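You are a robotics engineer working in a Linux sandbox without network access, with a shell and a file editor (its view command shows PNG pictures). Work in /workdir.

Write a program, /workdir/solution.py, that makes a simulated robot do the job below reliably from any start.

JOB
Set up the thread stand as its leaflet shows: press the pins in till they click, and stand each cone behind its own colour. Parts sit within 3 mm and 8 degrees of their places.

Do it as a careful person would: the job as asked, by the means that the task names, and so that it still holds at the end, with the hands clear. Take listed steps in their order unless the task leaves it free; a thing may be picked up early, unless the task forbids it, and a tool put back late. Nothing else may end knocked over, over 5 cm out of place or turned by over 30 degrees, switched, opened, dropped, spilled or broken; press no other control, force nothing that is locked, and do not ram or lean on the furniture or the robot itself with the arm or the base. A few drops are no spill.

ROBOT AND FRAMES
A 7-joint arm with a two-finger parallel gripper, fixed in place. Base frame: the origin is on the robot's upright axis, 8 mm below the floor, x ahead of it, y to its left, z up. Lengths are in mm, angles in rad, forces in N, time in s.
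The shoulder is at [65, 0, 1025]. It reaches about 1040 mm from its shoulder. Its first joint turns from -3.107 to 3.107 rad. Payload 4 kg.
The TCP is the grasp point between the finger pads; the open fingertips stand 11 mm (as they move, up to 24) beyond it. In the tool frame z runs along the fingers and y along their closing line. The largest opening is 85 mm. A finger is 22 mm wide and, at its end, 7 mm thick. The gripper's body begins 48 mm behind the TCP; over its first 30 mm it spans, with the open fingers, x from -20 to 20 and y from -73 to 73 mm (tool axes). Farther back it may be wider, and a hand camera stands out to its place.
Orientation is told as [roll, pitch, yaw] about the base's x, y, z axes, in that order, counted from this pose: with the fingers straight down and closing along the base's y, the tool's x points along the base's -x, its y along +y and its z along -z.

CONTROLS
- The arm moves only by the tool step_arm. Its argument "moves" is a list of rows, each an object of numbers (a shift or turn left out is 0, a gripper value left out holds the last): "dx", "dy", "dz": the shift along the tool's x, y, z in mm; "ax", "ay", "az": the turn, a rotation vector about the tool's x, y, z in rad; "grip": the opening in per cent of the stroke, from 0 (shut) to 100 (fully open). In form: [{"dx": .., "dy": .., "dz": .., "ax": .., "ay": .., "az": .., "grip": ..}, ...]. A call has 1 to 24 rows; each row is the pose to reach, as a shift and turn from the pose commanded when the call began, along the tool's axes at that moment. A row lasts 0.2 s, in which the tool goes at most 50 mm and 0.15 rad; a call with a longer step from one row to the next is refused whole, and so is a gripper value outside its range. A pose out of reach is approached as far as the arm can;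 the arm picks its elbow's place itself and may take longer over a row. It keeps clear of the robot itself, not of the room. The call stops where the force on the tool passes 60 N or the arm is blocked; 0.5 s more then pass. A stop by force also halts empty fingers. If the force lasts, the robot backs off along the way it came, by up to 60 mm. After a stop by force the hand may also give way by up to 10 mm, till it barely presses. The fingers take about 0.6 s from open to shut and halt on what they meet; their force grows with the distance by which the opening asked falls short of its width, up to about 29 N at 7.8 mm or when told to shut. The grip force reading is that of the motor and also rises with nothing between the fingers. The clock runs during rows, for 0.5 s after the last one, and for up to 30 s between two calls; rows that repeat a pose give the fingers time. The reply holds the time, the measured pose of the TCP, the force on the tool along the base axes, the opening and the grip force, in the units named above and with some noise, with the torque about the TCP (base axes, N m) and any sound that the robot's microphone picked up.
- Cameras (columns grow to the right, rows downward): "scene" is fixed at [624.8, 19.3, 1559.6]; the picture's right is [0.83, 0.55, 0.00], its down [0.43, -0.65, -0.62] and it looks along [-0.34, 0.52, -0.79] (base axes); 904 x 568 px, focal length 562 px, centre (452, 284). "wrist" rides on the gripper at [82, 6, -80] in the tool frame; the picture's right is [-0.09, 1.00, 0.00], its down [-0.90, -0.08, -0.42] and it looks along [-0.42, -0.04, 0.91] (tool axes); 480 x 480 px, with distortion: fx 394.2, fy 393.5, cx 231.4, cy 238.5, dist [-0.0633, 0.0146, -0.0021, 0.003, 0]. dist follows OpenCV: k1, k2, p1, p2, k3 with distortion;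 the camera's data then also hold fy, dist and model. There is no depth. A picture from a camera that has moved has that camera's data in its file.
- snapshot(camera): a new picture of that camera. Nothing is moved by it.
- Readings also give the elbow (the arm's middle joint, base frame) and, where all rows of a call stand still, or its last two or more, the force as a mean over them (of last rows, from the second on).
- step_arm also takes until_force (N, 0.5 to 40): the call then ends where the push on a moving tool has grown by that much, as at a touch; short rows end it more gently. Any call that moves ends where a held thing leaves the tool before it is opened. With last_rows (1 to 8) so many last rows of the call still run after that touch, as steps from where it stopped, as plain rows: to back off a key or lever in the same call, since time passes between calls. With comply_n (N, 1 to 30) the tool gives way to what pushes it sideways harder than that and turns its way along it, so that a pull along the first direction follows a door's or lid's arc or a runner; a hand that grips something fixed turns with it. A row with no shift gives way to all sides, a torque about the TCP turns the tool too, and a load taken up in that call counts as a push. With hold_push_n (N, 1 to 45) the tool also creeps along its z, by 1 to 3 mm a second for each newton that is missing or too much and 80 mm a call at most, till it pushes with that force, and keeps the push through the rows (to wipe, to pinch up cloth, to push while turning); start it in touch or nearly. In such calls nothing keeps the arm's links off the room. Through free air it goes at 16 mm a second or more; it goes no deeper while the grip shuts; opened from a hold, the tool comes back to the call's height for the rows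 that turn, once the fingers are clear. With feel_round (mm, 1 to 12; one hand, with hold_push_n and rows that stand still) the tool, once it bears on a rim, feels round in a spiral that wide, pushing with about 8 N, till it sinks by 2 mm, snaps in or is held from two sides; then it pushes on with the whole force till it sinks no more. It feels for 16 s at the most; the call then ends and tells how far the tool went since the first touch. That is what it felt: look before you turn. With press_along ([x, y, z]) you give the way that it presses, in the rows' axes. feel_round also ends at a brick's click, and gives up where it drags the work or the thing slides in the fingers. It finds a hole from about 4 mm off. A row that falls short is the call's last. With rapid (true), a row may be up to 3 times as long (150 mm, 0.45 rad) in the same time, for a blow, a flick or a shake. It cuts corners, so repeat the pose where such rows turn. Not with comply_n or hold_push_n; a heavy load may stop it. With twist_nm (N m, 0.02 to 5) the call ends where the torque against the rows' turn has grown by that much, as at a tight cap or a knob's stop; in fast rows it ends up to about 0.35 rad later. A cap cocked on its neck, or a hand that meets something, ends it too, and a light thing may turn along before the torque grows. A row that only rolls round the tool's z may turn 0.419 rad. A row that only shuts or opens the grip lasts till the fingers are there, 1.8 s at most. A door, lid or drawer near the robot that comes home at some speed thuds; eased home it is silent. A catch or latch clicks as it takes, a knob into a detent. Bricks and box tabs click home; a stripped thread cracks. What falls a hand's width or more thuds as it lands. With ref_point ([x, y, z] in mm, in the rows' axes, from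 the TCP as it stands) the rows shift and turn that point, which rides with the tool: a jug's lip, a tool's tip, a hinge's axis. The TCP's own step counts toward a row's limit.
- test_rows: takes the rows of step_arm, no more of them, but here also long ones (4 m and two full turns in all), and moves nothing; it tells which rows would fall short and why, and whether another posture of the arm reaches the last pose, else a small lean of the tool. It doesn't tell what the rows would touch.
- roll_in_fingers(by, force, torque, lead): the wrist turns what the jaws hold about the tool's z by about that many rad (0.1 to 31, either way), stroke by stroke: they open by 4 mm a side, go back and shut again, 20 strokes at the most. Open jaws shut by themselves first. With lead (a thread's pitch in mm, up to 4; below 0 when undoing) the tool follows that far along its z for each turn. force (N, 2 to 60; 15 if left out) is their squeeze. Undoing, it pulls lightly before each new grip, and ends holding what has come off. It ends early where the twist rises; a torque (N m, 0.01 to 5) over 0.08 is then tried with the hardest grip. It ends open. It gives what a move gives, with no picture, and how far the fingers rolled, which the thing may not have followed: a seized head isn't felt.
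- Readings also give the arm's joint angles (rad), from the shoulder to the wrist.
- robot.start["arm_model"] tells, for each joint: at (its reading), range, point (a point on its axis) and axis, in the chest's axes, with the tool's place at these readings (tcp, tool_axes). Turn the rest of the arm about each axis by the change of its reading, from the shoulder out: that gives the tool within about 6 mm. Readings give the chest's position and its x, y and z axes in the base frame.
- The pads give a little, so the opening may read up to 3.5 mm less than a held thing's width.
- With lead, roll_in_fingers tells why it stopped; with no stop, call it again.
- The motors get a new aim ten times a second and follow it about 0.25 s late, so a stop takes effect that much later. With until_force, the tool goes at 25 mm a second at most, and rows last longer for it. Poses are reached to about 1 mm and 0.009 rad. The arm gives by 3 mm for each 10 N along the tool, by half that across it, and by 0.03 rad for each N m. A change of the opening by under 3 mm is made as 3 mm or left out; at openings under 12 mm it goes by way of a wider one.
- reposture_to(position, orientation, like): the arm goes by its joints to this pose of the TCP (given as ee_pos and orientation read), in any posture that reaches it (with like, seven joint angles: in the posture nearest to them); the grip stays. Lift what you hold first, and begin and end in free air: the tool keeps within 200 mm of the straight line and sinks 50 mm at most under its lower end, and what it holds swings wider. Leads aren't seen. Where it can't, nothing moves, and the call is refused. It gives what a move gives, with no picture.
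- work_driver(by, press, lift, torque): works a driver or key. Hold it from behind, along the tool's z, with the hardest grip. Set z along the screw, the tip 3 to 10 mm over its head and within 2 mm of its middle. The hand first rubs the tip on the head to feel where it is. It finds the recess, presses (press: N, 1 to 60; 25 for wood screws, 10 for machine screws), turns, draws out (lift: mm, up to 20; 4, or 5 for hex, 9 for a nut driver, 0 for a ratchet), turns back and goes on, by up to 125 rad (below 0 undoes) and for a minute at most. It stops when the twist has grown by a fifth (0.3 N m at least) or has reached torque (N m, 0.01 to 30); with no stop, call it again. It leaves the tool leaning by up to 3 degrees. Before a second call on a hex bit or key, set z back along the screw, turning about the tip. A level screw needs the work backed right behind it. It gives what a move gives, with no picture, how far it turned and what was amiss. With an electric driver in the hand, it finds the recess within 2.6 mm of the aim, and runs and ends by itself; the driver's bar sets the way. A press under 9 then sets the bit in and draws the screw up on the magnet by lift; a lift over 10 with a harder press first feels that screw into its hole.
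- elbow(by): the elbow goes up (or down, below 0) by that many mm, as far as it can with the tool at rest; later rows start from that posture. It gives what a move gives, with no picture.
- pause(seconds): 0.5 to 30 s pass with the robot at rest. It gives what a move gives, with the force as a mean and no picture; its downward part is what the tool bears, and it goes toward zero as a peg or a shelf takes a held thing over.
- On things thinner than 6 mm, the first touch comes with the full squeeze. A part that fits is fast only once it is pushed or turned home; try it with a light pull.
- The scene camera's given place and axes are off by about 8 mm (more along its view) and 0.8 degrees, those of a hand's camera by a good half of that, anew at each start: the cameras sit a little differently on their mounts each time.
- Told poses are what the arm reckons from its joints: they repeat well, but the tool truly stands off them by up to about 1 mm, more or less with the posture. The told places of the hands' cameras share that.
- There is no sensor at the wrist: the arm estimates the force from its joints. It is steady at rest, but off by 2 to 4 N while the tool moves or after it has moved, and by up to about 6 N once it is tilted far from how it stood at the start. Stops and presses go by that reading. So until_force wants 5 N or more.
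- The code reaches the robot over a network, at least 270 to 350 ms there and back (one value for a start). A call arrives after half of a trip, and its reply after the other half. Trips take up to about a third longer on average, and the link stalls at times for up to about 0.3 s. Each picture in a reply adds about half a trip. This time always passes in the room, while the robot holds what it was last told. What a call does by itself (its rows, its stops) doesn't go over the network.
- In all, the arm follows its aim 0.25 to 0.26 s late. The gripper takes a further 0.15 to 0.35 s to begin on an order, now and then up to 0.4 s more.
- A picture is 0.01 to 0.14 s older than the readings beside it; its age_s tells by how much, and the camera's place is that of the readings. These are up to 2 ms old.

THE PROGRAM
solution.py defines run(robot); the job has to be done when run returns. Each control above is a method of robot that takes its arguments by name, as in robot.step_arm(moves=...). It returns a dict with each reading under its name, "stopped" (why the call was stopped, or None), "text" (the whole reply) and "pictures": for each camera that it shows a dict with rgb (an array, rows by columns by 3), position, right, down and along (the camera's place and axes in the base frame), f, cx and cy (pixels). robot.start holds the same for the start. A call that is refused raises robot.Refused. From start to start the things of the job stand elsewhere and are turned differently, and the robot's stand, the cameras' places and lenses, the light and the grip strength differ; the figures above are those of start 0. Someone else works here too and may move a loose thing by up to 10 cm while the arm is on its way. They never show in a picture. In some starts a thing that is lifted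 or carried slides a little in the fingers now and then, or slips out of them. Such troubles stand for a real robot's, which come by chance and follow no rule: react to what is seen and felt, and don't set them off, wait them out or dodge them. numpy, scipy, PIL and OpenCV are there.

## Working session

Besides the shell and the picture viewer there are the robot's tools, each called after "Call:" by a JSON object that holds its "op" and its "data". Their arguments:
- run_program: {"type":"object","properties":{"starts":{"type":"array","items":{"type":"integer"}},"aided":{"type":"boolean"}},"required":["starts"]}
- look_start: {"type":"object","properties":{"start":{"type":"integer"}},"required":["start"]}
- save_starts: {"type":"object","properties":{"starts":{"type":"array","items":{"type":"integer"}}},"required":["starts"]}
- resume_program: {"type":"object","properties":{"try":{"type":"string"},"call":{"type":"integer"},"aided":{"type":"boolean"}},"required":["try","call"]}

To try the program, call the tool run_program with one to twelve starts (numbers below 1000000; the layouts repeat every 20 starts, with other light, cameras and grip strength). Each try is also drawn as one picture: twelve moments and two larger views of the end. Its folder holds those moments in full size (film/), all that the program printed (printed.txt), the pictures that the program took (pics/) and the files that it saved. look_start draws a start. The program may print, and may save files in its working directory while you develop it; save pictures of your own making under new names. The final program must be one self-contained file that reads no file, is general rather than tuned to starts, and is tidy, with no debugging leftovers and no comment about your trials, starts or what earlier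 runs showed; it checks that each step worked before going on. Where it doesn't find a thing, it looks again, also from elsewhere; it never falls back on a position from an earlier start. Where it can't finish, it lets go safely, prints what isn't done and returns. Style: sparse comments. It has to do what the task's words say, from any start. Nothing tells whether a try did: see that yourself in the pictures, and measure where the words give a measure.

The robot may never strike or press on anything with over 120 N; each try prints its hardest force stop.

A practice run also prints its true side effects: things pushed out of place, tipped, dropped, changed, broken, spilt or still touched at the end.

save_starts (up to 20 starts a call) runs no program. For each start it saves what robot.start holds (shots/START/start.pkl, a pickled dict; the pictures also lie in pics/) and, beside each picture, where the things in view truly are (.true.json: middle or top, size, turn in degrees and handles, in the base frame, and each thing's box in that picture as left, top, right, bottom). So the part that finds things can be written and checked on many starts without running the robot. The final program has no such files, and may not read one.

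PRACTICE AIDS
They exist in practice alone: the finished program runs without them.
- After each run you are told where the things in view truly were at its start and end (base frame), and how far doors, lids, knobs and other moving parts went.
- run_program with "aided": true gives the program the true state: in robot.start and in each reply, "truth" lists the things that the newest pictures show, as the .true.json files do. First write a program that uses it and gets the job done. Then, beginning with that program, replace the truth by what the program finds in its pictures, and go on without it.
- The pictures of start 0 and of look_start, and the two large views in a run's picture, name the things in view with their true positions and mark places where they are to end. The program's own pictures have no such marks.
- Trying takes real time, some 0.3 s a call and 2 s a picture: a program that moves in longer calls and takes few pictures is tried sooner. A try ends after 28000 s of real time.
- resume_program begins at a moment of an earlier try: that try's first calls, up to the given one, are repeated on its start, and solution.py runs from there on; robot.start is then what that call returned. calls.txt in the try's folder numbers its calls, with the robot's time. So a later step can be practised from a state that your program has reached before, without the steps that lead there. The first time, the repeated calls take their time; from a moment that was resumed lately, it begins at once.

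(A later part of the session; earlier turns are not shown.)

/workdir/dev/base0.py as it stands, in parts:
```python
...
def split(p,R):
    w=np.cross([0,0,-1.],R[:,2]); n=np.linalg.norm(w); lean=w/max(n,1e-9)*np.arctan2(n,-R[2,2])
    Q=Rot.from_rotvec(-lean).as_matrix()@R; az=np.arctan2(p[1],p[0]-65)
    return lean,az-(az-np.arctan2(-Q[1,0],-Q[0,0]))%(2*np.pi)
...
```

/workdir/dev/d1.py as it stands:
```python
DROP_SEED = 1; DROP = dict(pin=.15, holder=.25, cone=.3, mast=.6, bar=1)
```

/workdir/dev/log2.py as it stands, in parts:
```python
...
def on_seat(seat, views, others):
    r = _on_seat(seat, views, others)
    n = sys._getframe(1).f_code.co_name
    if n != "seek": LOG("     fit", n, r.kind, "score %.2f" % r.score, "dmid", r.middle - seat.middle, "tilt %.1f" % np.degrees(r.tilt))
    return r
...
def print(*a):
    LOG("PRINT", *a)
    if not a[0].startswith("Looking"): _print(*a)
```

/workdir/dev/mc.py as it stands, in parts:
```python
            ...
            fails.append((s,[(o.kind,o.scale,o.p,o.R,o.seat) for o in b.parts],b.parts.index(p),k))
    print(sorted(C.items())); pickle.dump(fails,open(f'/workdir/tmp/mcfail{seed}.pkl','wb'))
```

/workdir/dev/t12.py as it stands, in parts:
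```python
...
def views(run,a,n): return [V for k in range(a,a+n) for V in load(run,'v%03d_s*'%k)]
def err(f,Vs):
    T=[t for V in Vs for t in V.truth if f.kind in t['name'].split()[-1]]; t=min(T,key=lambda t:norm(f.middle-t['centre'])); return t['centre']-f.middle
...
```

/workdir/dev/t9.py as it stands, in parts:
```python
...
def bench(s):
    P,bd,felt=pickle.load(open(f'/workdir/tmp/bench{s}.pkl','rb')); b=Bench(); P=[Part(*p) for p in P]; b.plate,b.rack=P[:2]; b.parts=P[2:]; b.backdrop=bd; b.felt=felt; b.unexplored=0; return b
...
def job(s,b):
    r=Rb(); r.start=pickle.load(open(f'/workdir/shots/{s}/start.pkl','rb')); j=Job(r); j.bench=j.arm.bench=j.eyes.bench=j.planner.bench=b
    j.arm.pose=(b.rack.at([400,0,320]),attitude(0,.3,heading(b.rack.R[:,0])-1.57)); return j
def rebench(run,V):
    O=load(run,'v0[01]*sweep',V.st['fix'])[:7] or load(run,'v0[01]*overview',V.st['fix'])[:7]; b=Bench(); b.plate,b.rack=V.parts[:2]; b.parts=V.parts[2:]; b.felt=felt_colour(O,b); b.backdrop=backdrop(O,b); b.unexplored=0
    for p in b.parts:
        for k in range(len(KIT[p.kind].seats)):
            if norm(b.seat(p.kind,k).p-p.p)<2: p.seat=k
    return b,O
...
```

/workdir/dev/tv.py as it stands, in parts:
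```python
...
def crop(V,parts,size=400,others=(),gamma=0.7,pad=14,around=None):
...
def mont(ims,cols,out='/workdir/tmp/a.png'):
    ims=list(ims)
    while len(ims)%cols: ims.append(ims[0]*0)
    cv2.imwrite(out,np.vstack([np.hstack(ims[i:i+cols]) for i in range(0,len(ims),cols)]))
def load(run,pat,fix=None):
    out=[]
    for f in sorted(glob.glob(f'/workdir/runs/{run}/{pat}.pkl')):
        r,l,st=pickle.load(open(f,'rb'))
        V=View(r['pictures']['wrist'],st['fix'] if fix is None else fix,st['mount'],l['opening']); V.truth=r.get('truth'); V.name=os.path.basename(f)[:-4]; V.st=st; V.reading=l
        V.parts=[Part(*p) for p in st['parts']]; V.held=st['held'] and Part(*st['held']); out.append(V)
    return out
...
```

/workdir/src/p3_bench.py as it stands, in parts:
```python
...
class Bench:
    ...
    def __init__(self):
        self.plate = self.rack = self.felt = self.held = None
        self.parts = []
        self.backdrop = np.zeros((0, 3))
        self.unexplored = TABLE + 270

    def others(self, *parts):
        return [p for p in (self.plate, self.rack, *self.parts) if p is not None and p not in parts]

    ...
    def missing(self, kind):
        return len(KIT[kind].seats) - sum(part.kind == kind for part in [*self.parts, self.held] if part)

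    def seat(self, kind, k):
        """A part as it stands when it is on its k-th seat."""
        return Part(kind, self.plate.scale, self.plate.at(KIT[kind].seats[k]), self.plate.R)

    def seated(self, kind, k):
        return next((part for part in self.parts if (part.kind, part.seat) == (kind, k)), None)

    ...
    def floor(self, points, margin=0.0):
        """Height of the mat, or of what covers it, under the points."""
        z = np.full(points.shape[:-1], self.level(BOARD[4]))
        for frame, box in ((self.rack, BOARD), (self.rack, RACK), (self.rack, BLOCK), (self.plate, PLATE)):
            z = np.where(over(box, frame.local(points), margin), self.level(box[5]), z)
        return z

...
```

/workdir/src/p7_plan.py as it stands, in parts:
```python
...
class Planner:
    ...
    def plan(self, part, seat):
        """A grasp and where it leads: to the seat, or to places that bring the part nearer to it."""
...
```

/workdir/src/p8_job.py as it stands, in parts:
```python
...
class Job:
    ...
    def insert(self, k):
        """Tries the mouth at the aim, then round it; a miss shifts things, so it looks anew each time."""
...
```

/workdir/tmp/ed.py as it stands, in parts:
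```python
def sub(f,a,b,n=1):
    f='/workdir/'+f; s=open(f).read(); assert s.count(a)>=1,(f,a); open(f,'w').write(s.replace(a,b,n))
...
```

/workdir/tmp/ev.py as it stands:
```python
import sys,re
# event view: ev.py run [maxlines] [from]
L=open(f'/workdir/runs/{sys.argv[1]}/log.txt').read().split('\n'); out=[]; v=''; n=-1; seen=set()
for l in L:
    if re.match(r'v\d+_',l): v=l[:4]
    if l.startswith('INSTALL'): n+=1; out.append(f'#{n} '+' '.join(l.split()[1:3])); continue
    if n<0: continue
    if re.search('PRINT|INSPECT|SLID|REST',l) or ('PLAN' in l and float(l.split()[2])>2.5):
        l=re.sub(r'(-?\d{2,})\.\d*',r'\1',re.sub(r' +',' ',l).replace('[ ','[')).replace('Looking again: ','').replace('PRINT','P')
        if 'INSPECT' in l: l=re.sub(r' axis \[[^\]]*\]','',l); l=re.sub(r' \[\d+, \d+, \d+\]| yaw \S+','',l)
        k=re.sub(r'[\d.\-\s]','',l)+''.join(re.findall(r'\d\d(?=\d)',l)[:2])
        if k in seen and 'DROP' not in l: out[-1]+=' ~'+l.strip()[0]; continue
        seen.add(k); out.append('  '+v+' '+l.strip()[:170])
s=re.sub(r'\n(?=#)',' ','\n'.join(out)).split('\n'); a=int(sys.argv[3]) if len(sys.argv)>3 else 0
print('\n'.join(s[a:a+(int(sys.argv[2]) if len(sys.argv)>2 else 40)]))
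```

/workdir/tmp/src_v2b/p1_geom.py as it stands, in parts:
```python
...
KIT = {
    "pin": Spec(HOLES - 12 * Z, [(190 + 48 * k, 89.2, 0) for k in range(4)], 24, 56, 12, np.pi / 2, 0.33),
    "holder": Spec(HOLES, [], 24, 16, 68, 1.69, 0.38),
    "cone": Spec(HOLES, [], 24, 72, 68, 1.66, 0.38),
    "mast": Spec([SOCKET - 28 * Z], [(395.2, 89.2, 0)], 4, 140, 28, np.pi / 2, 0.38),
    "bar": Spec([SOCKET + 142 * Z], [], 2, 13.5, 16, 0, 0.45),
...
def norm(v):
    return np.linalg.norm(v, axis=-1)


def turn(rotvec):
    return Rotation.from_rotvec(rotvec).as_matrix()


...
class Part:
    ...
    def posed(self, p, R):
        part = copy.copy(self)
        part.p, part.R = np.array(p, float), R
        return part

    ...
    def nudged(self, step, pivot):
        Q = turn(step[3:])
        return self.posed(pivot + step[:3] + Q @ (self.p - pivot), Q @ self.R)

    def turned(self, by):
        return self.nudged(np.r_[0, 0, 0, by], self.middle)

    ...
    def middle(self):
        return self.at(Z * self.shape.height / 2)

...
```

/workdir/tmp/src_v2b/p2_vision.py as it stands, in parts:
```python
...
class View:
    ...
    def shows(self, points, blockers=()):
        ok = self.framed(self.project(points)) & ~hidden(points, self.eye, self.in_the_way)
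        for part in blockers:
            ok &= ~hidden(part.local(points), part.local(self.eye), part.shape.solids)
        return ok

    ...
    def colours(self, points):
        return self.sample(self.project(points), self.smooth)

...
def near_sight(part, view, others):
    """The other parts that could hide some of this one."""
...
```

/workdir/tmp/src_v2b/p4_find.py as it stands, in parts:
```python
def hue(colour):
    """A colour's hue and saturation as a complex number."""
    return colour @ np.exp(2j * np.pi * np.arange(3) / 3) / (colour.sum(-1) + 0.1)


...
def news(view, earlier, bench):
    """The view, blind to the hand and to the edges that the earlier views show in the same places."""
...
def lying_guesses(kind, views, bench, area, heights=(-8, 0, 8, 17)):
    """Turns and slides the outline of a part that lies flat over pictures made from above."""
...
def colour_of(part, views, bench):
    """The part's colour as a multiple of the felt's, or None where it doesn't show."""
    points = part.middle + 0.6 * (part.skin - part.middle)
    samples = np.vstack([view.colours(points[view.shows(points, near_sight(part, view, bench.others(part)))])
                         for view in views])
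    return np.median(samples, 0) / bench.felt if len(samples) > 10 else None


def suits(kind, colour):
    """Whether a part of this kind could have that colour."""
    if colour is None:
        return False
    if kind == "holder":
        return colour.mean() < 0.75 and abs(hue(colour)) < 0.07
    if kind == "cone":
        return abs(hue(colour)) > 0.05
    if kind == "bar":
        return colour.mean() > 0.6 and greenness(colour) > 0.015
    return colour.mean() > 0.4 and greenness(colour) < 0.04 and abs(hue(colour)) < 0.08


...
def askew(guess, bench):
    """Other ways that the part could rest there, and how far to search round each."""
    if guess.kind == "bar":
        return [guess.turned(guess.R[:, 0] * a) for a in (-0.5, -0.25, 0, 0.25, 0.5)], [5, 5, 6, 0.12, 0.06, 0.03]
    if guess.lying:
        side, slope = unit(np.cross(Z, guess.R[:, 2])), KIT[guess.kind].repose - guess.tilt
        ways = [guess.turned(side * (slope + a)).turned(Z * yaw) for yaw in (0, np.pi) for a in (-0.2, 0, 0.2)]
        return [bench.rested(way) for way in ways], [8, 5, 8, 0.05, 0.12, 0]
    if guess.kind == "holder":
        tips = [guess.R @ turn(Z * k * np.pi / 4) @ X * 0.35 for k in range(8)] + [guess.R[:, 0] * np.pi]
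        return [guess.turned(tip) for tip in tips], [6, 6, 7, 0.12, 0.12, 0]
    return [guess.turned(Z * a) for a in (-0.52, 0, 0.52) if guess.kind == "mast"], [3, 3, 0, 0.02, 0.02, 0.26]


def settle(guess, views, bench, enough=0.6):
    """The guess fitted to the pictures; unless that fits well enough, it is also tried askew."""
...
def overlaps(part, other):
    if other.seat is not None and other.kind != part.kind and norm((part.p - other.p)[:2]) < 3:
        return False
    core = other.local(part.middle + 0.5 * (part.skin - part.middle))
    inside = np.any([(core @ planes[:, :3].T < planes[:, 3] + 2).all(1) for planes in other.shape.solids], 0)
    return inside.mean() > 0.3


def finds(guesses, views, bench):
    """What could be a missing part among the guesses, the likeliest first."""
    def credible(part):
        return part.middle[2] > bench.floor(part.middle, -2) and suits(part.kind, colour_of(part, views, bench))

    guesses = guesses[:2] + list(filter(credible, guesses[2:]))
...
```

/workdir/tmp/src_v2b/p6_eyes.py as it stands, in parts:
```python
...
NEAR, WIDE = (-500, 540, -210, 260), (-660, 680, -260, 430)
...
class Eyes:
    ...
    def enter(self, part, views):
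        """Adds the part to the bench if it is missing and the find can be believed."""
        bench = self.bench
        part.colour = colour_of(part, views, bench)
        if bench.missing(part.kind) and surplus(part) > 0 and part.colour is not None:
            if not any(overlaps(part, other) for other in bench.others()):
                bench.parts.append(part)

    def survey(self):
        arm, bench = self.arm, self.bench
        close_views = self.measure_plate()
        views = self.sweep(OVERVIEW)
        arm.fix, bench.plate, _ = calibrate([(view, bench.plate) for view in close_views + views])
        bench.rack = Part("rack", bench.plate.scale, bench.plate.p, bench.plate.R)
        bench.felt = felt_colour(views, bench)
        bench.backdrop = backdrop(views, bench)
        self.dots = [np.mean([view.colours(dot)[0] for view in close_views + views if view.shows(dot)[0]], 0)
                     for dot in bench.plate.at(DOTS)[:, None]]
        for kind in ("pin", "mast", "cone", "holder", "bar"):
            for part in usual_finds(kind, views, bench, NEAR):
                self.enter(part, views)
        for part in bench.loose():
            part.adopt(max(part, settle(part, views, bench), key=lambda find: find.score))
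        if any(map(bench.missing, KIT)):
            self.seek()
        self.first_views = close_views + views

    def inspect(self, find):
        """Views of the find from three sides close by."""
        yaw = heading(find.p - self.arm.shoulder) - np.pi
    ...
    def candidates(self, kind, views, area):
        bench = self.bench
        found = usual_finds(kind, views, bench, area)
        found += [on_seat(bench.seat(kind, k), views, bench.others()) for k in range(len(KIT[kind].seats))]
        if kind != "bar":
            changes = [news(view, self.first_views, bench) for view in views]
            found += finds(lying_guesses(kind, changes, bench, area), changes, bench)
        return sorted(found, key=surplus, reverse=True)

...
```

```bash
cd /workdir && cat dev/t15.py; python tmp/ev.py 025_start200 60 | tail -12 | cut -c1-220; ls runs/025_start200/*.pkl | tail -42 | xargs -n1 basename | cut -c2-8 | tr '\n' ' '
```

```text
from t12 import *
def cands(run,a,kind,n,area=NEAR):
    Vs=views(run,a,n); b,O=rebench(run,Vs[0]); O=O+load(run,'v00*plate',Vs[0].st['fix']); t=time.time(); N=[news(V,O,b) for V in Vs]
    F=usual_finds(kind,Vs,b,area)+finds(lying_guesses(kind,N,b,area),N,b)
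    F=sorted([f for f in F if not any(overlaps(f,o) for o in b.others())],key=lambda f:-f.score)
    T={tuple(t['centre']):t for V in Vs for t in V.truth if kind in t['name'].split()[-1] and min([norm(p.middle-t['centre']) for p in b.parts])>8}
    print(run,len(Vs),'truth',[(k,t['tilt'],b.rack.local(np.array(k)).round()) for k,t in T.items()],' | '.join('%s %.2f t%.0f'%(f.middle.round(),f.score,np.degrees(f.tilt)) for f in F[:4]),'%.0fs'%(time.time()-t))
    return Vs,b,O,N,F,T
if __name__=='__main__':
  for c in sys.argv[1:]:
    run,a,kind,n=c.split(':'); cands(run,int(a),kind,int(n))
#0 pin 0 #1 pin 1 #2 pin 2 #3 pin 3
  v019 P DROPPED pin at [118 -4.5 67].
  v029 INSPECT pin [407 455 761] s0.45 tilt 90 => pin [407 454 761] s0.32 tilt 90 tilt 90 truth-mine [-0.13 -0.27 -1.04] #4 pin 3
  v029 PLAN cost 3.88 w 9.3/24 toolz [-0.56 0.37 -0.74] uv [177 12 5.14] None #5 holder 0 #6 holder 1 #7 holder 2 #8 holder 3 #9 cone 1 #10 cone 2 #11 cone 3 #12 cone 0
  v054 P DROPPED cone at [-98 -13 139 ].
  v064 INSPECT cone [191 644 794] s0.20 tilt 94 => cone [195 643 793] s0.19 tilt 96 tilt 31 truth-mine [7.61 -1.29 55]
  v074 INSPECT cone [348 888 769] s0.41 tilt 95 => cone [347 893 769] s0.31 tilt 96 tilt 31 truth-mine [-144 -251 79]
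  v077 INSPECT cone [-132 792 772] s0.29 tilt 99 => cone [-134 791 771] s0.11 tilt 97 tilt 31 truth-mine [337 -149 77]
  v087 INSPECT cone [925 459 769] s0.32 tilt 95 => cone [927 457 769 ] s0.24 tilt 96 tilt 0 truth-mine [-588 32 53 ]
  v090 INSPECT cone [892 425 771] s0.24 tilt 93 => cone [897 420 773] s0.27 tilt 100 tilt 0 truth-mine [-558 69 49]
  v090 INSPECT cone [134 1191 777] s0.21 tilt 86 => cone [134 1191 777] s0.00 tilt 86 tilt 31 truth-mine [68 -549 71]
049_lin 050_ins 051_che 052_lin 053_ins 054_che 055_swe 056_swe 057_swe 058_swe 059_swe 060_swe 061_swe 062_ins 063_ins 064_ins 065_swe 066_swe 067_swe 068_swe 069_swe 070_swe 071_swe 072_ins 073_ins 074_ins 075_ins 076_ins 077_ins 078_swe 079_swe 080_swe 081_swe 082_swe 083_swe 084_swe 085_ins 086_ins 087_ins 088_ins 089_ins 090_ins 
```

```bash
cd /workdir && python - <<'EOF'
import sys; sys.path.insert(0,'/workdir/tmp')
from ed import *
sub('src/p4_find.py','''    samples = np.vstack([view.colours(points[view.shows(points, near_sight(part, view, bench.others(part)))])
                         for view in views])
''','''    samples = [colour for view in views
               for colour in view.colours(points[view.shows(points, near_sight(part, view, bench.others(part)))])]
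''')
sub('src/p4_find.py','''    if guess.kind == "holder":
        tips = [guess.R @ turn(Z * k * np.pi / 4) @ X * 0.35 for k in range(8)] + [guess.R[:, 0] * np.pi]
        return [guess.turned(tip) for tip in tips], [6, 6, 7, 0.12, 0.12, 0]
''','''    tips = [guess.R @ turn(Z * k * np.pi / 4) @ X * 0.35 for k in range(8)]
    if guess.kind == "holder":
        return [guess.turned(tip) for tip in [*tips, guess.R[:, 0] * np.pi]], [6, 6, 7, 0.12, 0.12, 0]
    if guess.kind == "cone":
        return [guess.turned(tip) for tip in tips], [14, 14, 14, 0.2, 0.2, 0]
''')
EOF
grep -l "DROPPED cone\|cone slipped" runs/*/log.txt | while read f; do r=$(basename $(dirname $f)); python tmp/ev.py $r 200 | grep "DROPPED cone\|cone slipped" | awk -v r=$r '{print r":"substr($1,2)}'; done | tr '\n' ' '
cd dev; cat > t22.py <<'EOF'
from t12 import *
run='025_start200'; Vs=views(run,55,7); b,O=rebench(run,Vs[0]); seat=b.seat('cone',0)
print([(t['centre'],t['tilt']) for V in Vs for t in V.truth if t['name'].endswith('cone') and t['tilt']>5][:1],seat.middle)
for h in (0,10,20,30):
    t=time.time(); f=settle(seat.posed(seat.p+Z*h,seat.R),Vs,b); print(h,f.middle,f.score,np.degrees(f.tilt),time.time()-t)
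j=job(0,b); b.parts.append(f); r=j.planner.plan(f,seat); print(r[0].cost,r[1][0] is seat)
mont([crop(V,[f],330,pad=40) for V in Vs[:3]],3)
EOF
OMP_NUM_THREADS=1 python t22.py
```

```text
016_start7:040 016_start9:039 017_start6:088 017_start6:102 018_start2:062 018_start2:076 018_start5:069 018_start5:110 022_start102:061 022_start145:039 025_start200:054 025_start207:050 025_start207:064 [([203.0, 642.0, 849.0], 31)] [208.13 617.52 823.95]
0 [197.64 621.9  824.41] 0.23681795438625486 12.637412681687296 1.3924646377563477
10 [197.18 620.55 824.63] 0.24188346243630637 12.004997187679022 1.4005842208862305
20 [211.18 633.38 857.16] 0.3378987612614088 15.508267999184287 1.3924968242645264
30 [210.8  634.21 858.34] 0.33266325767312066 16.091825725860378 1.379866123199463
0.2565769209415752 True
```

View /workdir/tmp/a.png

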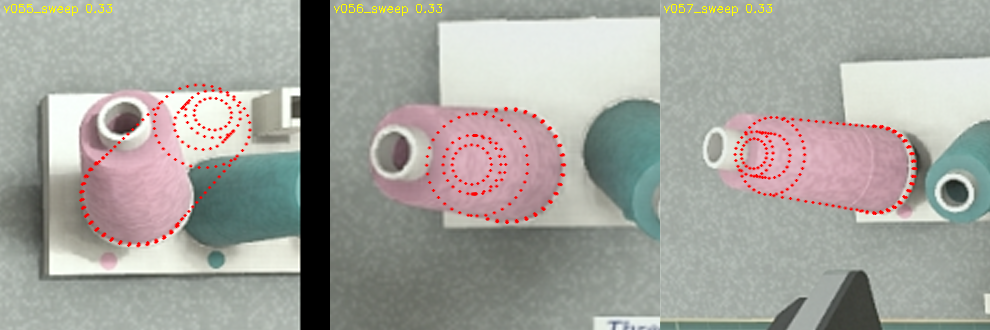

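```bash
cd /workdir && python - <<'EOF'
import sys; sys.path.insert(0,'/workdir/tmp')
from ed import *
sub('src/p4_find.py','''        return [guess.turned(tip) for tip in tips], [14, 14, 14, 0.2, 0.2, 0]
''','''        ways = [guess.nudged(np.r_[0, 0, 0, share * tip], guess.p) for tip in tips for share in (0.7, 1.4)]
        return ways, [10, 10, 10, 0.12, 0.12, 0]
''')
EOF
cd dev; OMP_NUM_THREADS=1 python t22.py
cat > t23.py <<'EOF'
from t12 import *
from t15 import cands
for c in sys.argv[1:]:
    run,a=c.split(':'); a=int(a)+1
    try: Vs=views(run,a,7); b,O=rebench(run,Vs[0])
    except Exception as e: print(c,'skip'); continue
    if not b.missing('cone'): print(c,'not missing'); continue
    V0=[V for k in range(13,20) for V in load(run,'v%03d_check*'%k)][0]; b0,_=rebench(run,V0)
    first=[colour_of(p,O,b0) for p in b0.parts if p.kind=='cone']
    O2=O+load(run,'v00*plate',Vs[0].st['fix']); N=[news(V,O2,b) for V in Vs]
    F=[f for f in finds(lying_guesses('cone',N,b,WIDE),N,b) if not any(overlaps(f,o) for o in b.others())][:3]
    h=lambda c:'%.2f/%4.0f/%.1f'%(abs(hue(c)),np.degrees(np.angle(hue(c))),c.mean())
    print(c,' '.join(map(h,first)),'||',' | '.join('%s s%.2f %s'%('TRUE' if norm(err(f,Vs))<15 else 'no',f.score,h(colour_of(f,Vs,b))) for f in F),flush=True)
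EOF
export OMP_NUM_THREADS=1; (python t23.py 016_start7:040 016_start9:039 017_start6:088 017_start6:102 018_start2:062 018_start2:076 > ../tmp/o0.txt 2>&1 & python t23.py 018_start5:069 018_start5:110 022_start102:061 022_start145:039 025_start200:054 025_start207:050 025_start207:064 > ../tmp/o1.txt 2>&1; wait); cat ../tmp/o0.txt ../tmp/o1.txt | cut -c1-220
```

```text
[([203.0, 642.0, 849.0], 31)] [208.13 617.52 823.95]
0 [205.22 637.13 824.45] 0.27274210572205926 29.846761301399 2.626100778579712
10 [204.26 638.07 831.95] 0.26917537321892215 28.38961205871215 2.603611707687378
20 [201.92 643.2  849.21] 0.535935197442749 29.719598133700753 2.624750852584839
30 [202.26 642.85 849.14] 0.5386925821288138 30.229787417748497 2.668994903564453
0.4587365014174013 True
016_start7:040 0.29/  21/0.8 0.15/ -84/0.7 0.17/ 174/0.5 0.13/ -20/1.0 || no s0.28 0.10/  42/0.9 | no s0.22 0.09/  43/0.9 | no s0.21 0.11/ 140/0.8
016_start9:039 0.22/  24/0.8 0.13/ -85/0.8 0.16/-173/0.7 0.11/ -12/1.1 || no s0.43 0.10/ 164/0.7 | no s0.37 0.08/  25/0.9 | no s0.35 0.08/  27/0.9
017_start6:088 0.12/ -78/0.7 0.24/  27/0.8 0.13/-171/0.7 0.11/  -7/1.0 || TRUE s0.45 0.15/ -81/0.8 | no s0.32 0.06/  33/0.9 | no s0.22 0.13/ -80/0.9
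017_start6:102 0.12/ -78/0.7 0.24/  27/0.8 0.13/-171/0.7 0.11/  -7/1.0 || TRUE s0.46 0.11/ -10/1.3 | no s0.37 0.06/  33/0.9 | no s0.20 0.11/  -7/1.2
018_start2:062 0.13/ -86/0.7 0.23/  21/0.8 0.14/ 179/0.6 0.11/ -19/1.0 || 
018_start2:076 0.13/ -86/0.7 0.23/  21/0.8 0.14/ 179/0.6 0.11/ -19/1.0 || TRUE s0.53 0.28/  23/1.0 | no s0.28 0.10/  24/1.0 | no s0.24 0.09/  30/0.9
018_start5:069 0.15/-179/0.7 0.22/  20/0.9 0.14/ -86/0.8 0.10/ -24/1.2 || TRUE s0.49 0.27/  26/1.0 | no s0.22 0.08/  25/1.0 | no s0.20 0.08/  39/0.9
018_start5:110 0.15/-179/0.7 0.22/  20/0.9 0.14/ -86/0.8 0.10/ -24/1.2 || no s0.23 0.08/ -20/1.2 | no s0.16 0.09/ -21/1.1 | no s0.14 0.05/-155/1.6
022_start102:061 0.22/  16/0.9 0.10/ -29/1.2 0.12/ 175/0.8 0.13/ -87/0.9 || no s0.08 0.10/ 159/0.7
022_start145:039 0.27/  23/0.9 0.14/ -86/0.8 0.17/-178/0.7 0.12/ -19/1.1 || no s0.24 0.09/ -80/0.8 | no s0.19 0.13/ -85/0.8
025_start200:054 0.12/ -87/0.8 0.15/ 180/0.6 0.25/  22/0.8 0.10/ -20/1.1 || no s0.21 0.10/ -22/1.1 | no s0.19 0.07/ -22/1.1 | no s0.16 0.09/ -22/1.3
025_start207:050 0.14/ -87/0.7 0.16/-177/0.6 0.27/  24/0.8 0.11/ -20/1.0 || TRUE s0.46 0.16/ -86/0.8 | no s0.15 0.09/ 142/0.6 | no s0.14 0.09/ 141/0.6
025_start207:064 0.14/ -87/0.7 0.16/-177/0.6 0.27/  24/0.8 0.11/ -20/1.0 || no s0.23 0.09/ 141/0.7 | no s0.21 0.09/ 142/0.7 | no s0.21 0.09/ 141/0.7
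```

```bash
cd /workdir && python - <<'EOF'
import sys; sys.path.insert(0,'/workdir/tmp')
from ed import *
sub('src/p3_bench.py','''        self.parts = []
''','''        self.parts, self.thread_hues = [], []
''')
sub('src/p4_find.py','def suits(kind, colour):','def suits(kind, colour, thread_hues):')
sub('src/p4_find.py','''        return abs(hue(colour)) > 0.05
''','''        return abs(hue(colour)) > 0.05 and min((abs(hue(colour) / h - 1) for h in thread_hues), default=0) < 0.42
''')
sub('src/p4_find.py','''        return part.middle[2] > bench.floor(part.middle, -2) and suits(part.kind, colour_of(part, views, bench))
''','''        colour = colour_of(part, views, bench)
        return part.middle[2] > bench.floor(part.middle, -2) and suits(part.kind, colour, bench.thread_hues)
''')
sub('src/p6_eyes.py','''        self.first_views = close_views + views
''','''        self.first_views = close_views + views
        if not bench.missing("cone"):
            bench.thread_hues = [hue(part.colour) for part in bench.parts if part.kind == "cone"]
''')
sub('src/p6_eyes.py','''        found += [on_seat(bench.seat(kind, k), views, bench.others()) for k in range(len(KIT[kind].seats))]
''','''        seats = [bench.seat(kind, k) for k in range(len(KIT[kind].seats)) if not bench.seated(kind, k)]
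        found += [on_seat(seat, views, bench.others()) for seat in seats]
        if kind == "cone":
            found += finds([seat.posed(seat.p + 25 * Z, seat.R) for seat in seats], views, bench)
''')
EOF
echo 'DROP_SEED = 1; DROP = dict(pin=.0, holder=.5, cone=.25, mast=.6, bar=1)' > dev/d1.py; ./mk.sh dev/log.py dev/log2.py dev/drop.py dev/d1.py; python -c "import solution"; rm -f log.txt
```

```text
(no output)
```

Call:
{"op": "run_program", "data": {"starts": [203,211,213,216,218,206], "aided": true}}

```text
start 203: the program ran to its end; ended at 2952 s after 962 calls; force stops 0; side effects: cones pink cone on the floor; picture: runs/027_start203/film.png
truly, at the start (base frame, mm): cone holder middle [413.0, 137.0, 770.0], turned 158.0 degrees; pink thread cone middle [569.0, 599.0, 810.0], turned -37.0 degrees; cone holder middle [652.0, 105.0, 770.0], turned -27.0 degrees; teal thread cone middle [444.0, 491.0, 810.0], turned 105.0 degrees; cone holder middle [655.0, -144.0, 770.0], turned -111.0 degrees; orange thread cone middle [584.0, 475.0, 810.0], turned 14.0 degrees; cone holder middle [577.0, -73.0, 770.0], turned -108.0 degrees; purple thread cone middle [469.0, 578.0, 810.0], turned 2.0 degrees; square mast middle [626.0, -123.0, 847.0], turned 92.0 degrees; guide bar middle [408.0, 10.0, 769.0], turned -154.0 degrees; cone pin middle [618.0, 79.0, 795.0], turned -57.0 degrees; cone pin middle [620.0, 31.0, 795.0], turned -120.0 degrees; cone pin middle [622.0, -16.0, 795.0], turned 70.0 degrees; cone pin middle [624.0, -63.0, 795.0], turned 129.0 degrees; thread stand base middle [522.0, 262.0, 778.0], turned -88.0 degrees; thread stand project board middle [521.0, 262.0, 766.0], turned -88.0 degrees
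truly, at the end (base frame, mm): cone holder middle [506.0, 359.0, 788.0], turned -14.0 degrees; teal thread cone middle [509.0, 292.0, 827.0], turned 100.0 degrees; orange thread cone middle [512.0, 228.0, 827.0], turned 57.0 degrees; purple thread cone middle [515.0, 163.0, 827.0], turned 3.0 degrees; square mast middle [626.0, -123.0, 847.0], turned 92.0 degrees; guide bar middle [408.0, 10.0, 769.0], turned -154.0 degrees; cone pin middle [506.0, 360.0, 801.0], turned -38.0 degrees
Stopped: too many tries. Not in place: 1 x cone, 1 x mast, 1 x bar.

start 211: the program ran to its end; ended at 673 s after 245 calls; force stops 0; side effects: cones holder4 was dropped, not set down; picture: runs/027_start211/film.png
truly, at the start (base frame, mm): cone holder middle [437.0, 547.0, 751.0], turned 149.0 degrees; pink thread cone middle [118.0, 724.0, 791.0], turned 167.0 degrees; cone holder middle [295.0, 286.0, 746.0], turned -75.0 degrees; teal thread cone middle [144.0, 604.0, 791.0], turned -146.0 degrees; cone holder middle [495.0, 239.0, 754.0], turned 4.0 degrees; orange thread cone middle [201.0, 655.0, 791.0], turned 149.0 degrees; cone holder middle [703.0, 286.0, 746.0], turned -136.0 degrees; purple thread cone middle [55.0, 672.0, 791.0], turned -30.0 degrees; square mast middle [620.0, 273.0, 827.0], turned 124.0 degrees; guide bar middle [549.0, 155.0, 752.0], turned -91.0 degrees; cone pin middle [496.0, 418.0, 777.0], turned 136.0 degrees; cone pin middle [530.0, 387.0, 777.0], turned -37.0 degrees; cone pin middle [563.0, 357.0, 777.0], turned 47.0 degrees; cone pin middle [596.0, 326.0, 777.0], turned -34.0 degrees; thread stand base middle [307.0, 476.0, 761.0], turned -42.0 degrees; thread stand project board middle [307.0, 476.0,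 750.0], turned -42.0 degrees
truly, at the end (base frame, mm): cone holder middle [276.0, 489.0, 771.0], turned -133.0 degrees; pink thread cone middle [118.0, 724.0, 791.0], turned 167.0 degrees; cone holder middle [230.0, 531.0, 771.0], turned -124.0 degrees; teal thread cone middle [144.0, 604.0, 791.0], turned -146.0 degrees; cone holder middle [495.0, 239.0, 754.0], turned 4.0 degrees; orange thread cone middle [201.0, 655.0, 791.0], turned 149.0 degrees; cone holder middle [464.0, 325.0, 754.0], turned 10.0 degrees; purple thread cone middle [55.0, 672.0, 791.0], turned -30.0 degrees; square mast middle [620.0, 273.0, 827.0], turned 124.0 degrees; guide bar middle [549.0, 155.0, 752.0], turned -91.0 degrees; cone pin middle [230.0, 530.0, 783.0], turned 128.0 degrees; cone pin middle [276.0, 489.0, 783.0], turned -37.0 degrees; cone pin middle [322.0, 446.0, 783.0], turned 48.0 degrees; cone pin middle [368.0, 404.0, 783.0], turned -34.0 degrees; thread stand project board middle [307.0, 476.0, 750.0], turned -42.0 degrees; thread stand base middle [307.0, 476.0, 761.0], turned -42.0 degrees
Stopped: too many tries. Not in place: 2 x holder, 4 x cone, 1 x mast, 1 x bar.

start 213: the program ran to its end; ended at 1311 s after 578 calls; force stops 0; side effects: none; picture: runs/027_start213/film.png
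truly, at the start (base frame, mm): cone holder middle [382.0, 393.0, 752.0], turned 47.0 degrees; pink thread cone middle [32.0, 778.0, 790.0], turned 17.0 degrees; cone holder middle [304.0, 335.0, 752.0], turned 157.0 degrees; teal thread cone middle [66.0, 598.0, 790.0], turned -83.0 degrees; cone holder middle [569.0, 369.0, 752.0], turned 79.0 degrees; orange thread cone middle [146.0, 673.0, 790.0], turned 97.0 degrees; cone holder middle [542.0, 257.0, 752.0], turned -86.0 degrees; purple thread cone middle [1.0, 679.0, 790.0], turned -71.0 degrees; square mast middle [584.0, 298.0, 826.0], turned 137.0 degrees; guide bar middle [438.0, 199.0, 751.0], turned -65.0 degrees; cone pin middle [442.0, 430.0, 776.0], turned -112.0 degrees; cone pin middle [475.0, 400.0, 776.0], turned 143.0 degrees; cone pin middle [508.0, 369.0, 776.0], turned 134.0 degrees; cone pin middle [541.0, 338.0, 776.0], turned -40.0 degrees; thread stand base middle [252.0, 491.0, 760.0], turned -43.0 degrees; thread stand project board middle [252.0, 491.0, 749.0], turned -43.0 degrees
truly, at the end (base frame, mm): pink thread cone middle [176.0, 547.0, 807.0], turned 63.0 degrees; teal thread cone middle [223.0, 505.0, 807.0], turned -85.0 degrees; orange thread cone middle [268.0, 461.0, 807.0], turned 136.0 degrees; purple thread cone middle [313.0, 419.0, 807.0], turned -71.0 degrees; square mast middle [544.0, 287.0, 744.0], turned 47.0 degrees; guide bar middle [438.0, 199.0, 751.0], turned -65.0 degrees
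Stopped: too many tries. Not in place: 1 x mast, 1 x bar.

start 216: the program ran to its end; ended at 2097 s after 840 calls; force stops 0; side effects: none; picture: runs/027_start216/film.png
truly, at the start (base frame, mm): cone holder middle [289.0, 423.0, 757.0], turned -61.0 degrees; pink thread cone middle [128.0, 855.0, 795.0], turned -153.0 degrees; cone holder middle [424.0, 624.0, 757.0], turned 7.0 degrees; teal thread cone middle [128.0, 692.0, 795.0], turned -137.0 degrees; cone holder middle [604.0, 271.0, 749.0], turned -100.0 degrees; orange thread cone middle [199.0, 762.0, 795.0], turned -115.0 degrees; cone holder middle [599.0, 353.0, 757.0], turned -114.0 degrees; purple thread cone middle [67.0, 760.0, 795.0], turned -131.0 degrees; square mast middle [642.0, 380.0, 830.0], turned 136.0 degrees; guide bar middle [468.0, 263.0, 756.0], turned -116.0 degrees; cone pin middle [503.0, 514.0, 781.0], turned -2.0 degrees; cone pin middle [535.0, 482.0, 781.0], turned -171.0 degrees; cone pin middle [568.0, 451.0, 781.0], turned -103.0 degrees; cone pin middle [600.0, 420.0, 781.0], turned -59.0 degrees; thread stand base middle [315.0, 577.0, 765.0], turned -44.0 degrees; thread stand project board middle [315.0, 576.0, 753.0], turned -44.0 degrees
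truly, at the end (base frame, mm): pink thread cone middle [242.0, 633.0, 812.0], turned 125.0 degrees; square mast middle [140.0, 746.0, 749.0], turned -120.0 degrees; guide bar middle [468.0, 263.0, 756.0], turned -116.0 degrees; thread stand base middle [316.0, 576.0, 765.0], turned -44.0 degrees; thread stand project board middle [315.0, 576.0, 753.0], turned -44.0 degrees; thread stand leaflet middle [512.0, 842.0, 868.0], turned -59.0 degrees
Stopped: too many tries. Not in place: 1 x mast, 1 x bar.

start 218: the program ran to its end; ended at 1702 s after 752 calls; force stops 0; side effects: none; picture: runs/027_start218/film.png
truly, at the start (base frame, mm): cone holder middle [420.0, 513.0, 765.0], turned -111.0 degrees; pink thread cone middle [101.0, 814.0, 804.0], turned -87.0 degrees; cone holder middle [499.0, 467.0, 760.0], turned -105.0 degrees; teal thread cone middle [115.0, 627.0, 804.0], turned -168.0 degrees; cone holder middle [476.0, 250.0, 765.0], turned 164.0 degrees; orange thread cone middle [173.0, 725.0, 804.0], turned 38.0 degrees; cone holder middle [368.0, 190.0, 765.0], turned -10.0 degrees; purple thread cone middle [-3.0, 760.0, 804.0], turned 79.0 degrees; square mast middle [573.0, 268.0, 842.0], turned 129.0 degrees; guide bar middle [416.0, 179.0, 763.0], turned 120.0 degrees; cone pin middle [447.0, 426.0, 789.0], turned -67.0 degrees; cone pin middle [476.0, 389.0, 789.0], turned -8.0 degrees; cone pin middle [506.0, 352.0, 789.0], turned 147.0 degrees; cone pin middle [536.0, 315.0, 789.0], turned 173.0 degrees; thread stand base middle [260.0, 517.0, 773.0], turned -51.0 degrees; thread stand project board middle [260.0, 517.0, 761.0], turned -51.0 degrees
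truly, at the end (base frame, mm): pink thread cone middle [188.0, 585.0, 822.0], turned 171.0 degrees; teal thread cone middle [230.0, 535.0, 822.0], turned -163.0 degrees; orange thread cone middle [271.0, 484.0, 822.0], turned 64.0 degrees; purple thread cone middle [311.0, 433.0, 822.0], turned 95.0 degrees; square mast middle [99.0, 719.0, 756.0], turned 86.0 degrees; guide bar middle [416.0, 179.0, 763.0], turned 120.0 degrees; thread stand base middle [260.0, 517.0, 773.0], turned -51.0 degrees; thread stand project board middle [260.0, 517.0, 761.0], turned -51.0 degrees; thread stand leaflet middle [527.0, 714.0, 875.0], turned -54.0 degrees
Stopped: too many tries. Not in place: 1 x mast, 1 x bar.

start 206: the program ran to its end; ended at 1690 s after 537 calls; force stops 0; side effects: cones holder2 on the floor; picture: runs/027_start206/film.png
truly, at the start (base frame, mm): cone holder middle [141.0, 499.0, 768.0], turned -5.0 degrees; pink thread cone middle [96.0, 814.0, 805.0], turned -85.0 degrees; cone holder middle [205.0, 339.0, 760.0], turned 149.0 degrees; teal thread cone middle [95.0, 663.0, 805.0], turned 147.0 degrees; cone holder middle [387.0, 201.0, 768.0], turned -64.0 degrees; orange thread cone middle [154.0, 742.0, 805.0], turned 66.0 degrees; cone holder middle [445.0, 261.0, 768.0], turned 94.0 degrees; purple thread cone middle [17.0, 753.0, 805.0], turned 27.0 degrees; square mast middle [562.0, 284.0, 841.0], turned 139.0 degrees; guide bar middle [458.0, 334.0, 766.0], turned -48.0 degrees; cone pin middle [421.0, 448.0, 791.0], turned -94.0 degrees; cone pin middle [451.0, 414.0, 791.0], turned 135.0 degrees; cone pin middle [480.0, 379.0, 791.0], turned -11.0 degrees; cone pin middle [509.0, 345.0, 791.0], turned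 3.0 degrees; thread stand project board middle [241.0, 529.0, 764.0], turned -50.0 degrees; thread stand base middle [241.0, 529.0, 775.0], turned -50.0 degrees
truly, at the end (base frame, mm): cone holder middle [252.0, 498.0, 784.0], turned -50.0 degrees; pink thread cone middle [96.0, 814.0, 805.0], turned -85.0 degrees; cone holder middle [90.0, 384.0, 20.0], turned 105.0 degrees; teal thread cone middle [95.0, 663.0, 805.0], turned 147.0 degrees; cone holder middle [171.0, 593.0, 784.0], turned 25.0 degrees; orange thread cone middle [154.0, 742.0, 805.0], turned 66.0 degrees; cone holder middle [212.0, 545.0, 784.0], turned 84.0 degrees; purple thread cone middle [17.0, 753.0, 805.0], turned 27.0 degrees
Stopped: too many tries. Not in place: 1 x holder, 4 x cone, 1 x mast, 1 x bar.
```

```bash
cd /workdir && for s in 211 213 216 218; do echo == $s; python tmp/ev.py 027_start$s 30 | cut -c1-230; done
```

```text
== 211
#0 pin 0 #1 pin 1 #2 pin 2 #3 pin 3 #4 holder 0 #5 holder 1
  v024 P DROPPED holder at [226 66 201 ].
  v034 INSPECT holder [431 295 752] s0.62 tilt 97 => holder [431 294 752] s0.58 tilt 97 tilt 97 truth-mine [0.38 0.09 -0.25] #6 holder 1 #7 holder 2
  v038 PLAN cost 2.97 w 24/39 toolz [-0.33 -0.39 -0.86] uv [227 -53 13] REST holder [447 322 760] s0.58 tilt 26 axis [0.32 -0.29 0.9 ]
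  v039 P the fingers missed the holder.
  v039 P the table cannot be looked over. ~P #8 holder 2 ~P ~P ~P ~P #9 holder 2 ~P
  v059 INSPECT holder [447 315 753] s0.62 tilt 0 => holder [447 312 754] s0.60 tilt 0 tilt 0 truth-mine [0.87 0.03 -0.65] #10 holder 2
  v060 P DROPPED holder at [227 -28 138 ].
  v060 P Stopped: too many tries. Not in place: 2 x holder, 4 x cone, 1 x mast, 1 x bar.
== 213
#0 pin 0
  v014 HOLD SLID fit check_held pin score 0.45 [0.23 0. 67] -> [0.63 0.36 68] axis [-0.01 0. -1. ] -> [-0.01 0. -1. ] [177, 546, 839] tilt 0 yaw -112 truth-mine [1.52 -0.38 2.68 #1 pin 1 #2 pin 2 #3 pin 3 #4 holder 0 #5 holder 1
  v024 P DROPPED holder at [30 -7.56 169].
  v034 INSPECT holder [323 459 769] s0.76 tilt 0 => holder [322 459 769 ] s0.61 tilt 0 tilt 0 truth-mine [0.05 -0.57 0.5 ] #6 holder 1 #7 holder 2 #8 holder 3 #9 cone 1 #10 cone 2 #11 cone 3 #12 cone 0 #13 mast 0
  v056 P DROPPED mast at [109 69 95].
  v066 INSPECT mast [350 556 743] s0.63 tilt 90 => mast [349 555 743 ] s0.73 tilt 90 tilt 90 truth-mine [0.14 0.45 0.3 ] #14 mast 0
  v066 PLAN cost 4.34 w 11/26 toolz [0.23 -0.23 -0.95] uv [28 119 5.99]
  v068 HOLD SLID fit check_held mast score 0.55 [116 0. 63 ] -> [118 0.27 58] axis [-0.94 -0. -0.33] -> [-0.95 -0. -0.3 ] [264, 502, 917] tilt 2 yaw 47 truth-mine [-0.83 1.24 1.
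  v076 P the stand's base is not where it was.
  v080 INSPECT mast [72 659 743] s0.55 tilt 90 => mast [73 658 743] s0.44 tilt 90 tilt 90 truth-mine [-1.01 -0.02 0.22] #15 mast 0
  v087 PLAN cost 3.93 w 11/26 toolz [0.35 0.38 -0.86] uv [-259 -1.09 6.03] ~P ~I #16 mast 0 ~P
  v118 INSPECT mast [56 676 743 ] s0.51 tilt 90 => mast [57 676 743] s0.60 tilt 90 tilt 90 truth-mine [-0.48 0.81 0.42] ~P #17 mast 0
  v125 PLAN cost 3.91 w 11/26 toolz [0.34 0.38 -0.86] uv [-284 1.91 6.15] ~P ~I #18 mast 0 ~P
  v147 HOLD SLID fit check_held mast score 0.54 [103 0. 88] -> [105 -0.19 85] axis [-0.86 -0. -0.52] -> [-0.86 0. -0.51] [294, 535, 918] tilt 2 yaw 47 truth-mine [-0.33 0.95 1.9 ~P ~I #19 mast 0 ~P ~P
  v174 P the mast slipped out of the fingers.
  v174 P Stopped: too many tries. Not in place: 1 x mast, 1 x bar.
== 216
#0 pin 0 #1 pin 1 #2 pin 2 #3 pin 3 #4 holder 0
  v021 P DROPPED holder at [-19 -65 138].
  v031 INSPECT holder [264 532 759] s0.65 tilt 0 => holder [264 532 761] s0.47 tilt 0 tilt 0 truth-mine [-0.54 0.49 -4.07] #5 holder 0 #6 holder 1
  v034 PLAN REST NONE holder [264 532 761] s0.47 tilt 0 axis [0. -0.01 1. ] [-7.01 -71 16]
  v037 INSPECT holder [365 435 759] s0.47 tilt 0 => holder [364 437 760] s0.52 tilt 0 tilt 0 truth-mine [-0.29 0.04 -3.61]
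  v038 P DROPPED holder at [139 -69 138]. ~I #7 holder 1 #8 holder 2 #9 holder 3
  v055 P DROPPED holder at [280 19 201].
  v065 INSPECT holder [485 393 757] s0.60 tilt 97 => holder [485 394 757] s0.58 tilt 96 tilt 97 truth-mine [0.65 -0.01 -1.52] #10 holder 3
  v065 PLAN cost 0.58 w 24/39 toolz [-0. 0. -1.] uv [264 -15 13] REST holder [452 419 759] s0.58 tilt 97 axis [-0.72 0.69 -0.12]
  v070 INSPECT holder [452 419 757] s0.58 tilt 97 => holder [454 419 757] s0.52 tilt 97 tilt 97 truth-mine [-0.08 -0.47 -1.43] #11 holder 3
  v070 PLAN cost 2.83 w 24/39 toolz [0.29 -0.28 -0.91] uv [221 -18 13] REST holder [452 419 765] s0.52 tilt 26 axis [0.31 -0.3 0.9 ] ~I #12 holder 3 #13 cone 1 #14 cone 2 #15 cone 3
  v085 P DROPPED cone at [36 -17 170].
  v095 INSPECT cone [247 506 773] s0.41 tilt 106 => cone [246 506 773] s0.41 tilt 106 tilt 107 truth-mine [0.06 0.63 -1.34] #16 cone 3
  v095 PLAN cost 1.87 w 41/56 toolz [0.69 0.02 -0.72] uv [-1.28 -104 30] REST cone [106 711 798] s0.41 tilt 0 axis [0. 0. 1.]
  v100 INSPECT cone [106 711 796] s0.41 tilt 0 => cone [108 712 798] s0.61 tilt 1 tilt 0 truth-mine [-0.06 0.95 -3.43] #17 cone 3
  v102 HOLD SLID fit check_held cone score 0.47 [-16 0. 80] -> [-19 -0.44 83] axis [0.24 0. -0.97] -> [0.25 0. -0.97] [374, 504, 921] tilt 1 yaw 47 truth-mine [-0.41 2.52 -1.1 ] #18 cone 0 #19 mast 0
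  v107 P DROPPED mast at [43 41 159 ].
  v117 INSPECT mast [755 494 743] s0.69 tilt 90 => mast [754 494 743] s0.65 tilt 90 tilt 90 truth-mine [1.05 1.06 -2.27] #20 mast 0
  v117 PLAN REST NONE mast [754 494 743] s0.65 tilt 90 axis [0.6 0.8 -0. ] [396 260 -1.93]
  v120 INSPECT mast [720 490 743] s0.65 tilt 90 => mast [729 488 743] s0.51 tilt 90 tilt 90 truth-mine [8.18 13 -2.24]
  v120 PLAN cost 3.94 w 11/26 toolz [0.29 0.43 -0.86] uv [382 237 -1.97]
  v122 HOLD SLID fit check_held mast score 0.47 [103 0. 86] -> [106 -0.18 81] axis [-0.86 -0. -0.51] -> [-0.88 0. -0.47] [325, 587, 906] tilt 179 yaw -44 truth-mine [-2.49 2.24 
  v130 P the stand's base is not where it was.
  v131 HOLD SLID fit check_held mast score 0.44 [106 -0.18 81] -> [96 -0.72 97] axis [-0.88 0. -0.47] -> [-0.82 0.01 -0.57] [607, 332, 1065] tilt 102 yaw -82 truth-mine [13 -11 
  v134 INSPECT mast [139 745 750] s0.47 tilt 90 => mast [138 744 750] s0.33 tilt 90 tilt 90 truth-mine [10 12 -1.78] #21 mast 0
  v141 PLAN cost 3.84 w 11/26 toolz [0.46 0.48 -0.74] uv [-260 0.6 6.12]
  v157 P the mast did not go onto its seat. ~I #22 mast 0
  v168 PLAN cost 3.89 w 11/26 toolz [0.46 0.48 -0.74] uv [-259 2.62 6.1 ]
  v183 HOLD SLID fit check_held mast score 0.45 [86 0. 105] -> [99 -0.14 115] axis [-0.74 -0. -0.67] -> [-0.75 0. -0.66] [325, 587, 904] tilt 179 yaw -44 truth-mine [-1.17 1.92  ~P ~I #23 mast 0
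  v196 PLAN cost 11 w 11/47 toolz [-0.32 -0.03 -0.95] uv [-258 0.59 6.31] REST mast [139 745 752] s0.72 tilt 90 axis [0.02 -1. 0. ]
== 218
#0 pin 0 #1 pin 1 #2 pin 2 #3 pin 3 #4 holder 0
  v021 P DROPPED holder at [-87 5.7 132].
  v031 INSPECT holder [214 588 783] s0.68 tilt 0 => holder [214 588 783] s0.65 tilt 0 tilt 0 truth-mine [-0.01 -0.82 -1.96] #5 holder 0 #6 holder 1 #7 holder 2
  v043 P DROPPED holder at [92 -11 132].
  v053 INSPECT holder [427 276 763] s0.63 tilt 97 => holder [427 276 763] s0.73 tilt 97 tilt 97 truth-mine [-0.51 0.07 -0.43] #8 holder 2
  v053 PLAN cost 4.36 w 29/44 toolz [0.01 0.47 -0.88] uv [295 -20 13] REST holder [382 349 772] s0.73 tilt 26 axis [0.27 -0.34 0.9 ]
  v058 INSPECT holder [387 343 765 ] s0.73 tilt 0 => holder [384 346 766] s0.58 tilt 0 tilt 0 truth-mine [-0.22 -0.67 -1.06] #9 holder 2
  v060 HOLD SLID fit check_held holder score 0.50 [0.37 0. 29] -> [0.29 -0.01 30] axis [0. 0. -1.] -> [0.04 0. -1. ] [270, 485, 895] tilt 0 yaw 101 truth-mine [-0.61 1.05 -1.51] #10 holder 3
  v062 P DROPPED holder at [118 -22 132].
  v072 INSPECT holder [319 398 783] s0.71 tilt 0 => holder [319 398 783] s0.56 tilt 0 tilt 0 truth-mine [-0.37 -0.94 -1.78] #11 holder 3 #12 cone 1 #13 cone 2 #14 cone 3 #15 cone 0 #16 mast 0
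  v088 P DROPPED mast at [43 40 152].
  v098 INSPECT mast [355 572 756] s0.57 tilt 90 => mast [355 572 756] s0.66 tilt 90 tilt 90 truth-mine [-0.33 -0.09 -0.57] #17 mast 0
  v098 PLAN cost 5.17 w 11/26 toolz [0.13 -0.2 -0.97] uv [17 108 6.17]
  v107 P the stand's base is not where it was.
  v111 INSPECT mast [99 718 756] s0.60 tilt 90 => mast [99 717 756] s0.61 tilt 90 tilt 90 truth-mine [-0.21 0.17 -0.51] #18 mast 0
  v118 PLAN cost 3.79 w 11/26 toolz [0.52 0.42 -0.74] uv [-260 -0.67 6.1 ] ~P
  v128 HOLD SLID fit check_held mast score 0.62 [92 -0. 109] -> [96 -0.4 104] axis [-0.75 0. -0.66] -> [-0.77 0. -0.64] [532, 266, 1069] tilt 67 yaw 129 truth-mine [-1.05 1.13 - ~I #19 mast 0 ~P ~P
  v148 HOLD SLID fit check_held mast score 0.64 [91 0. 110] -> [96 -0.19 105] axis [-0.74 -0. -0.67] -> [-0.78 0. -0.63] [533, 265, 1068] tilt 66 yaw 129 truth-mine [-0.5 1.45 - ~I #20 mast 0 ~P ~P ~H ~I #21 mast 0 ~P ~P ~I #22 ma
  v231 P Stopped: too many tries. Not in place: 1 x mast, 1 x bar.
```

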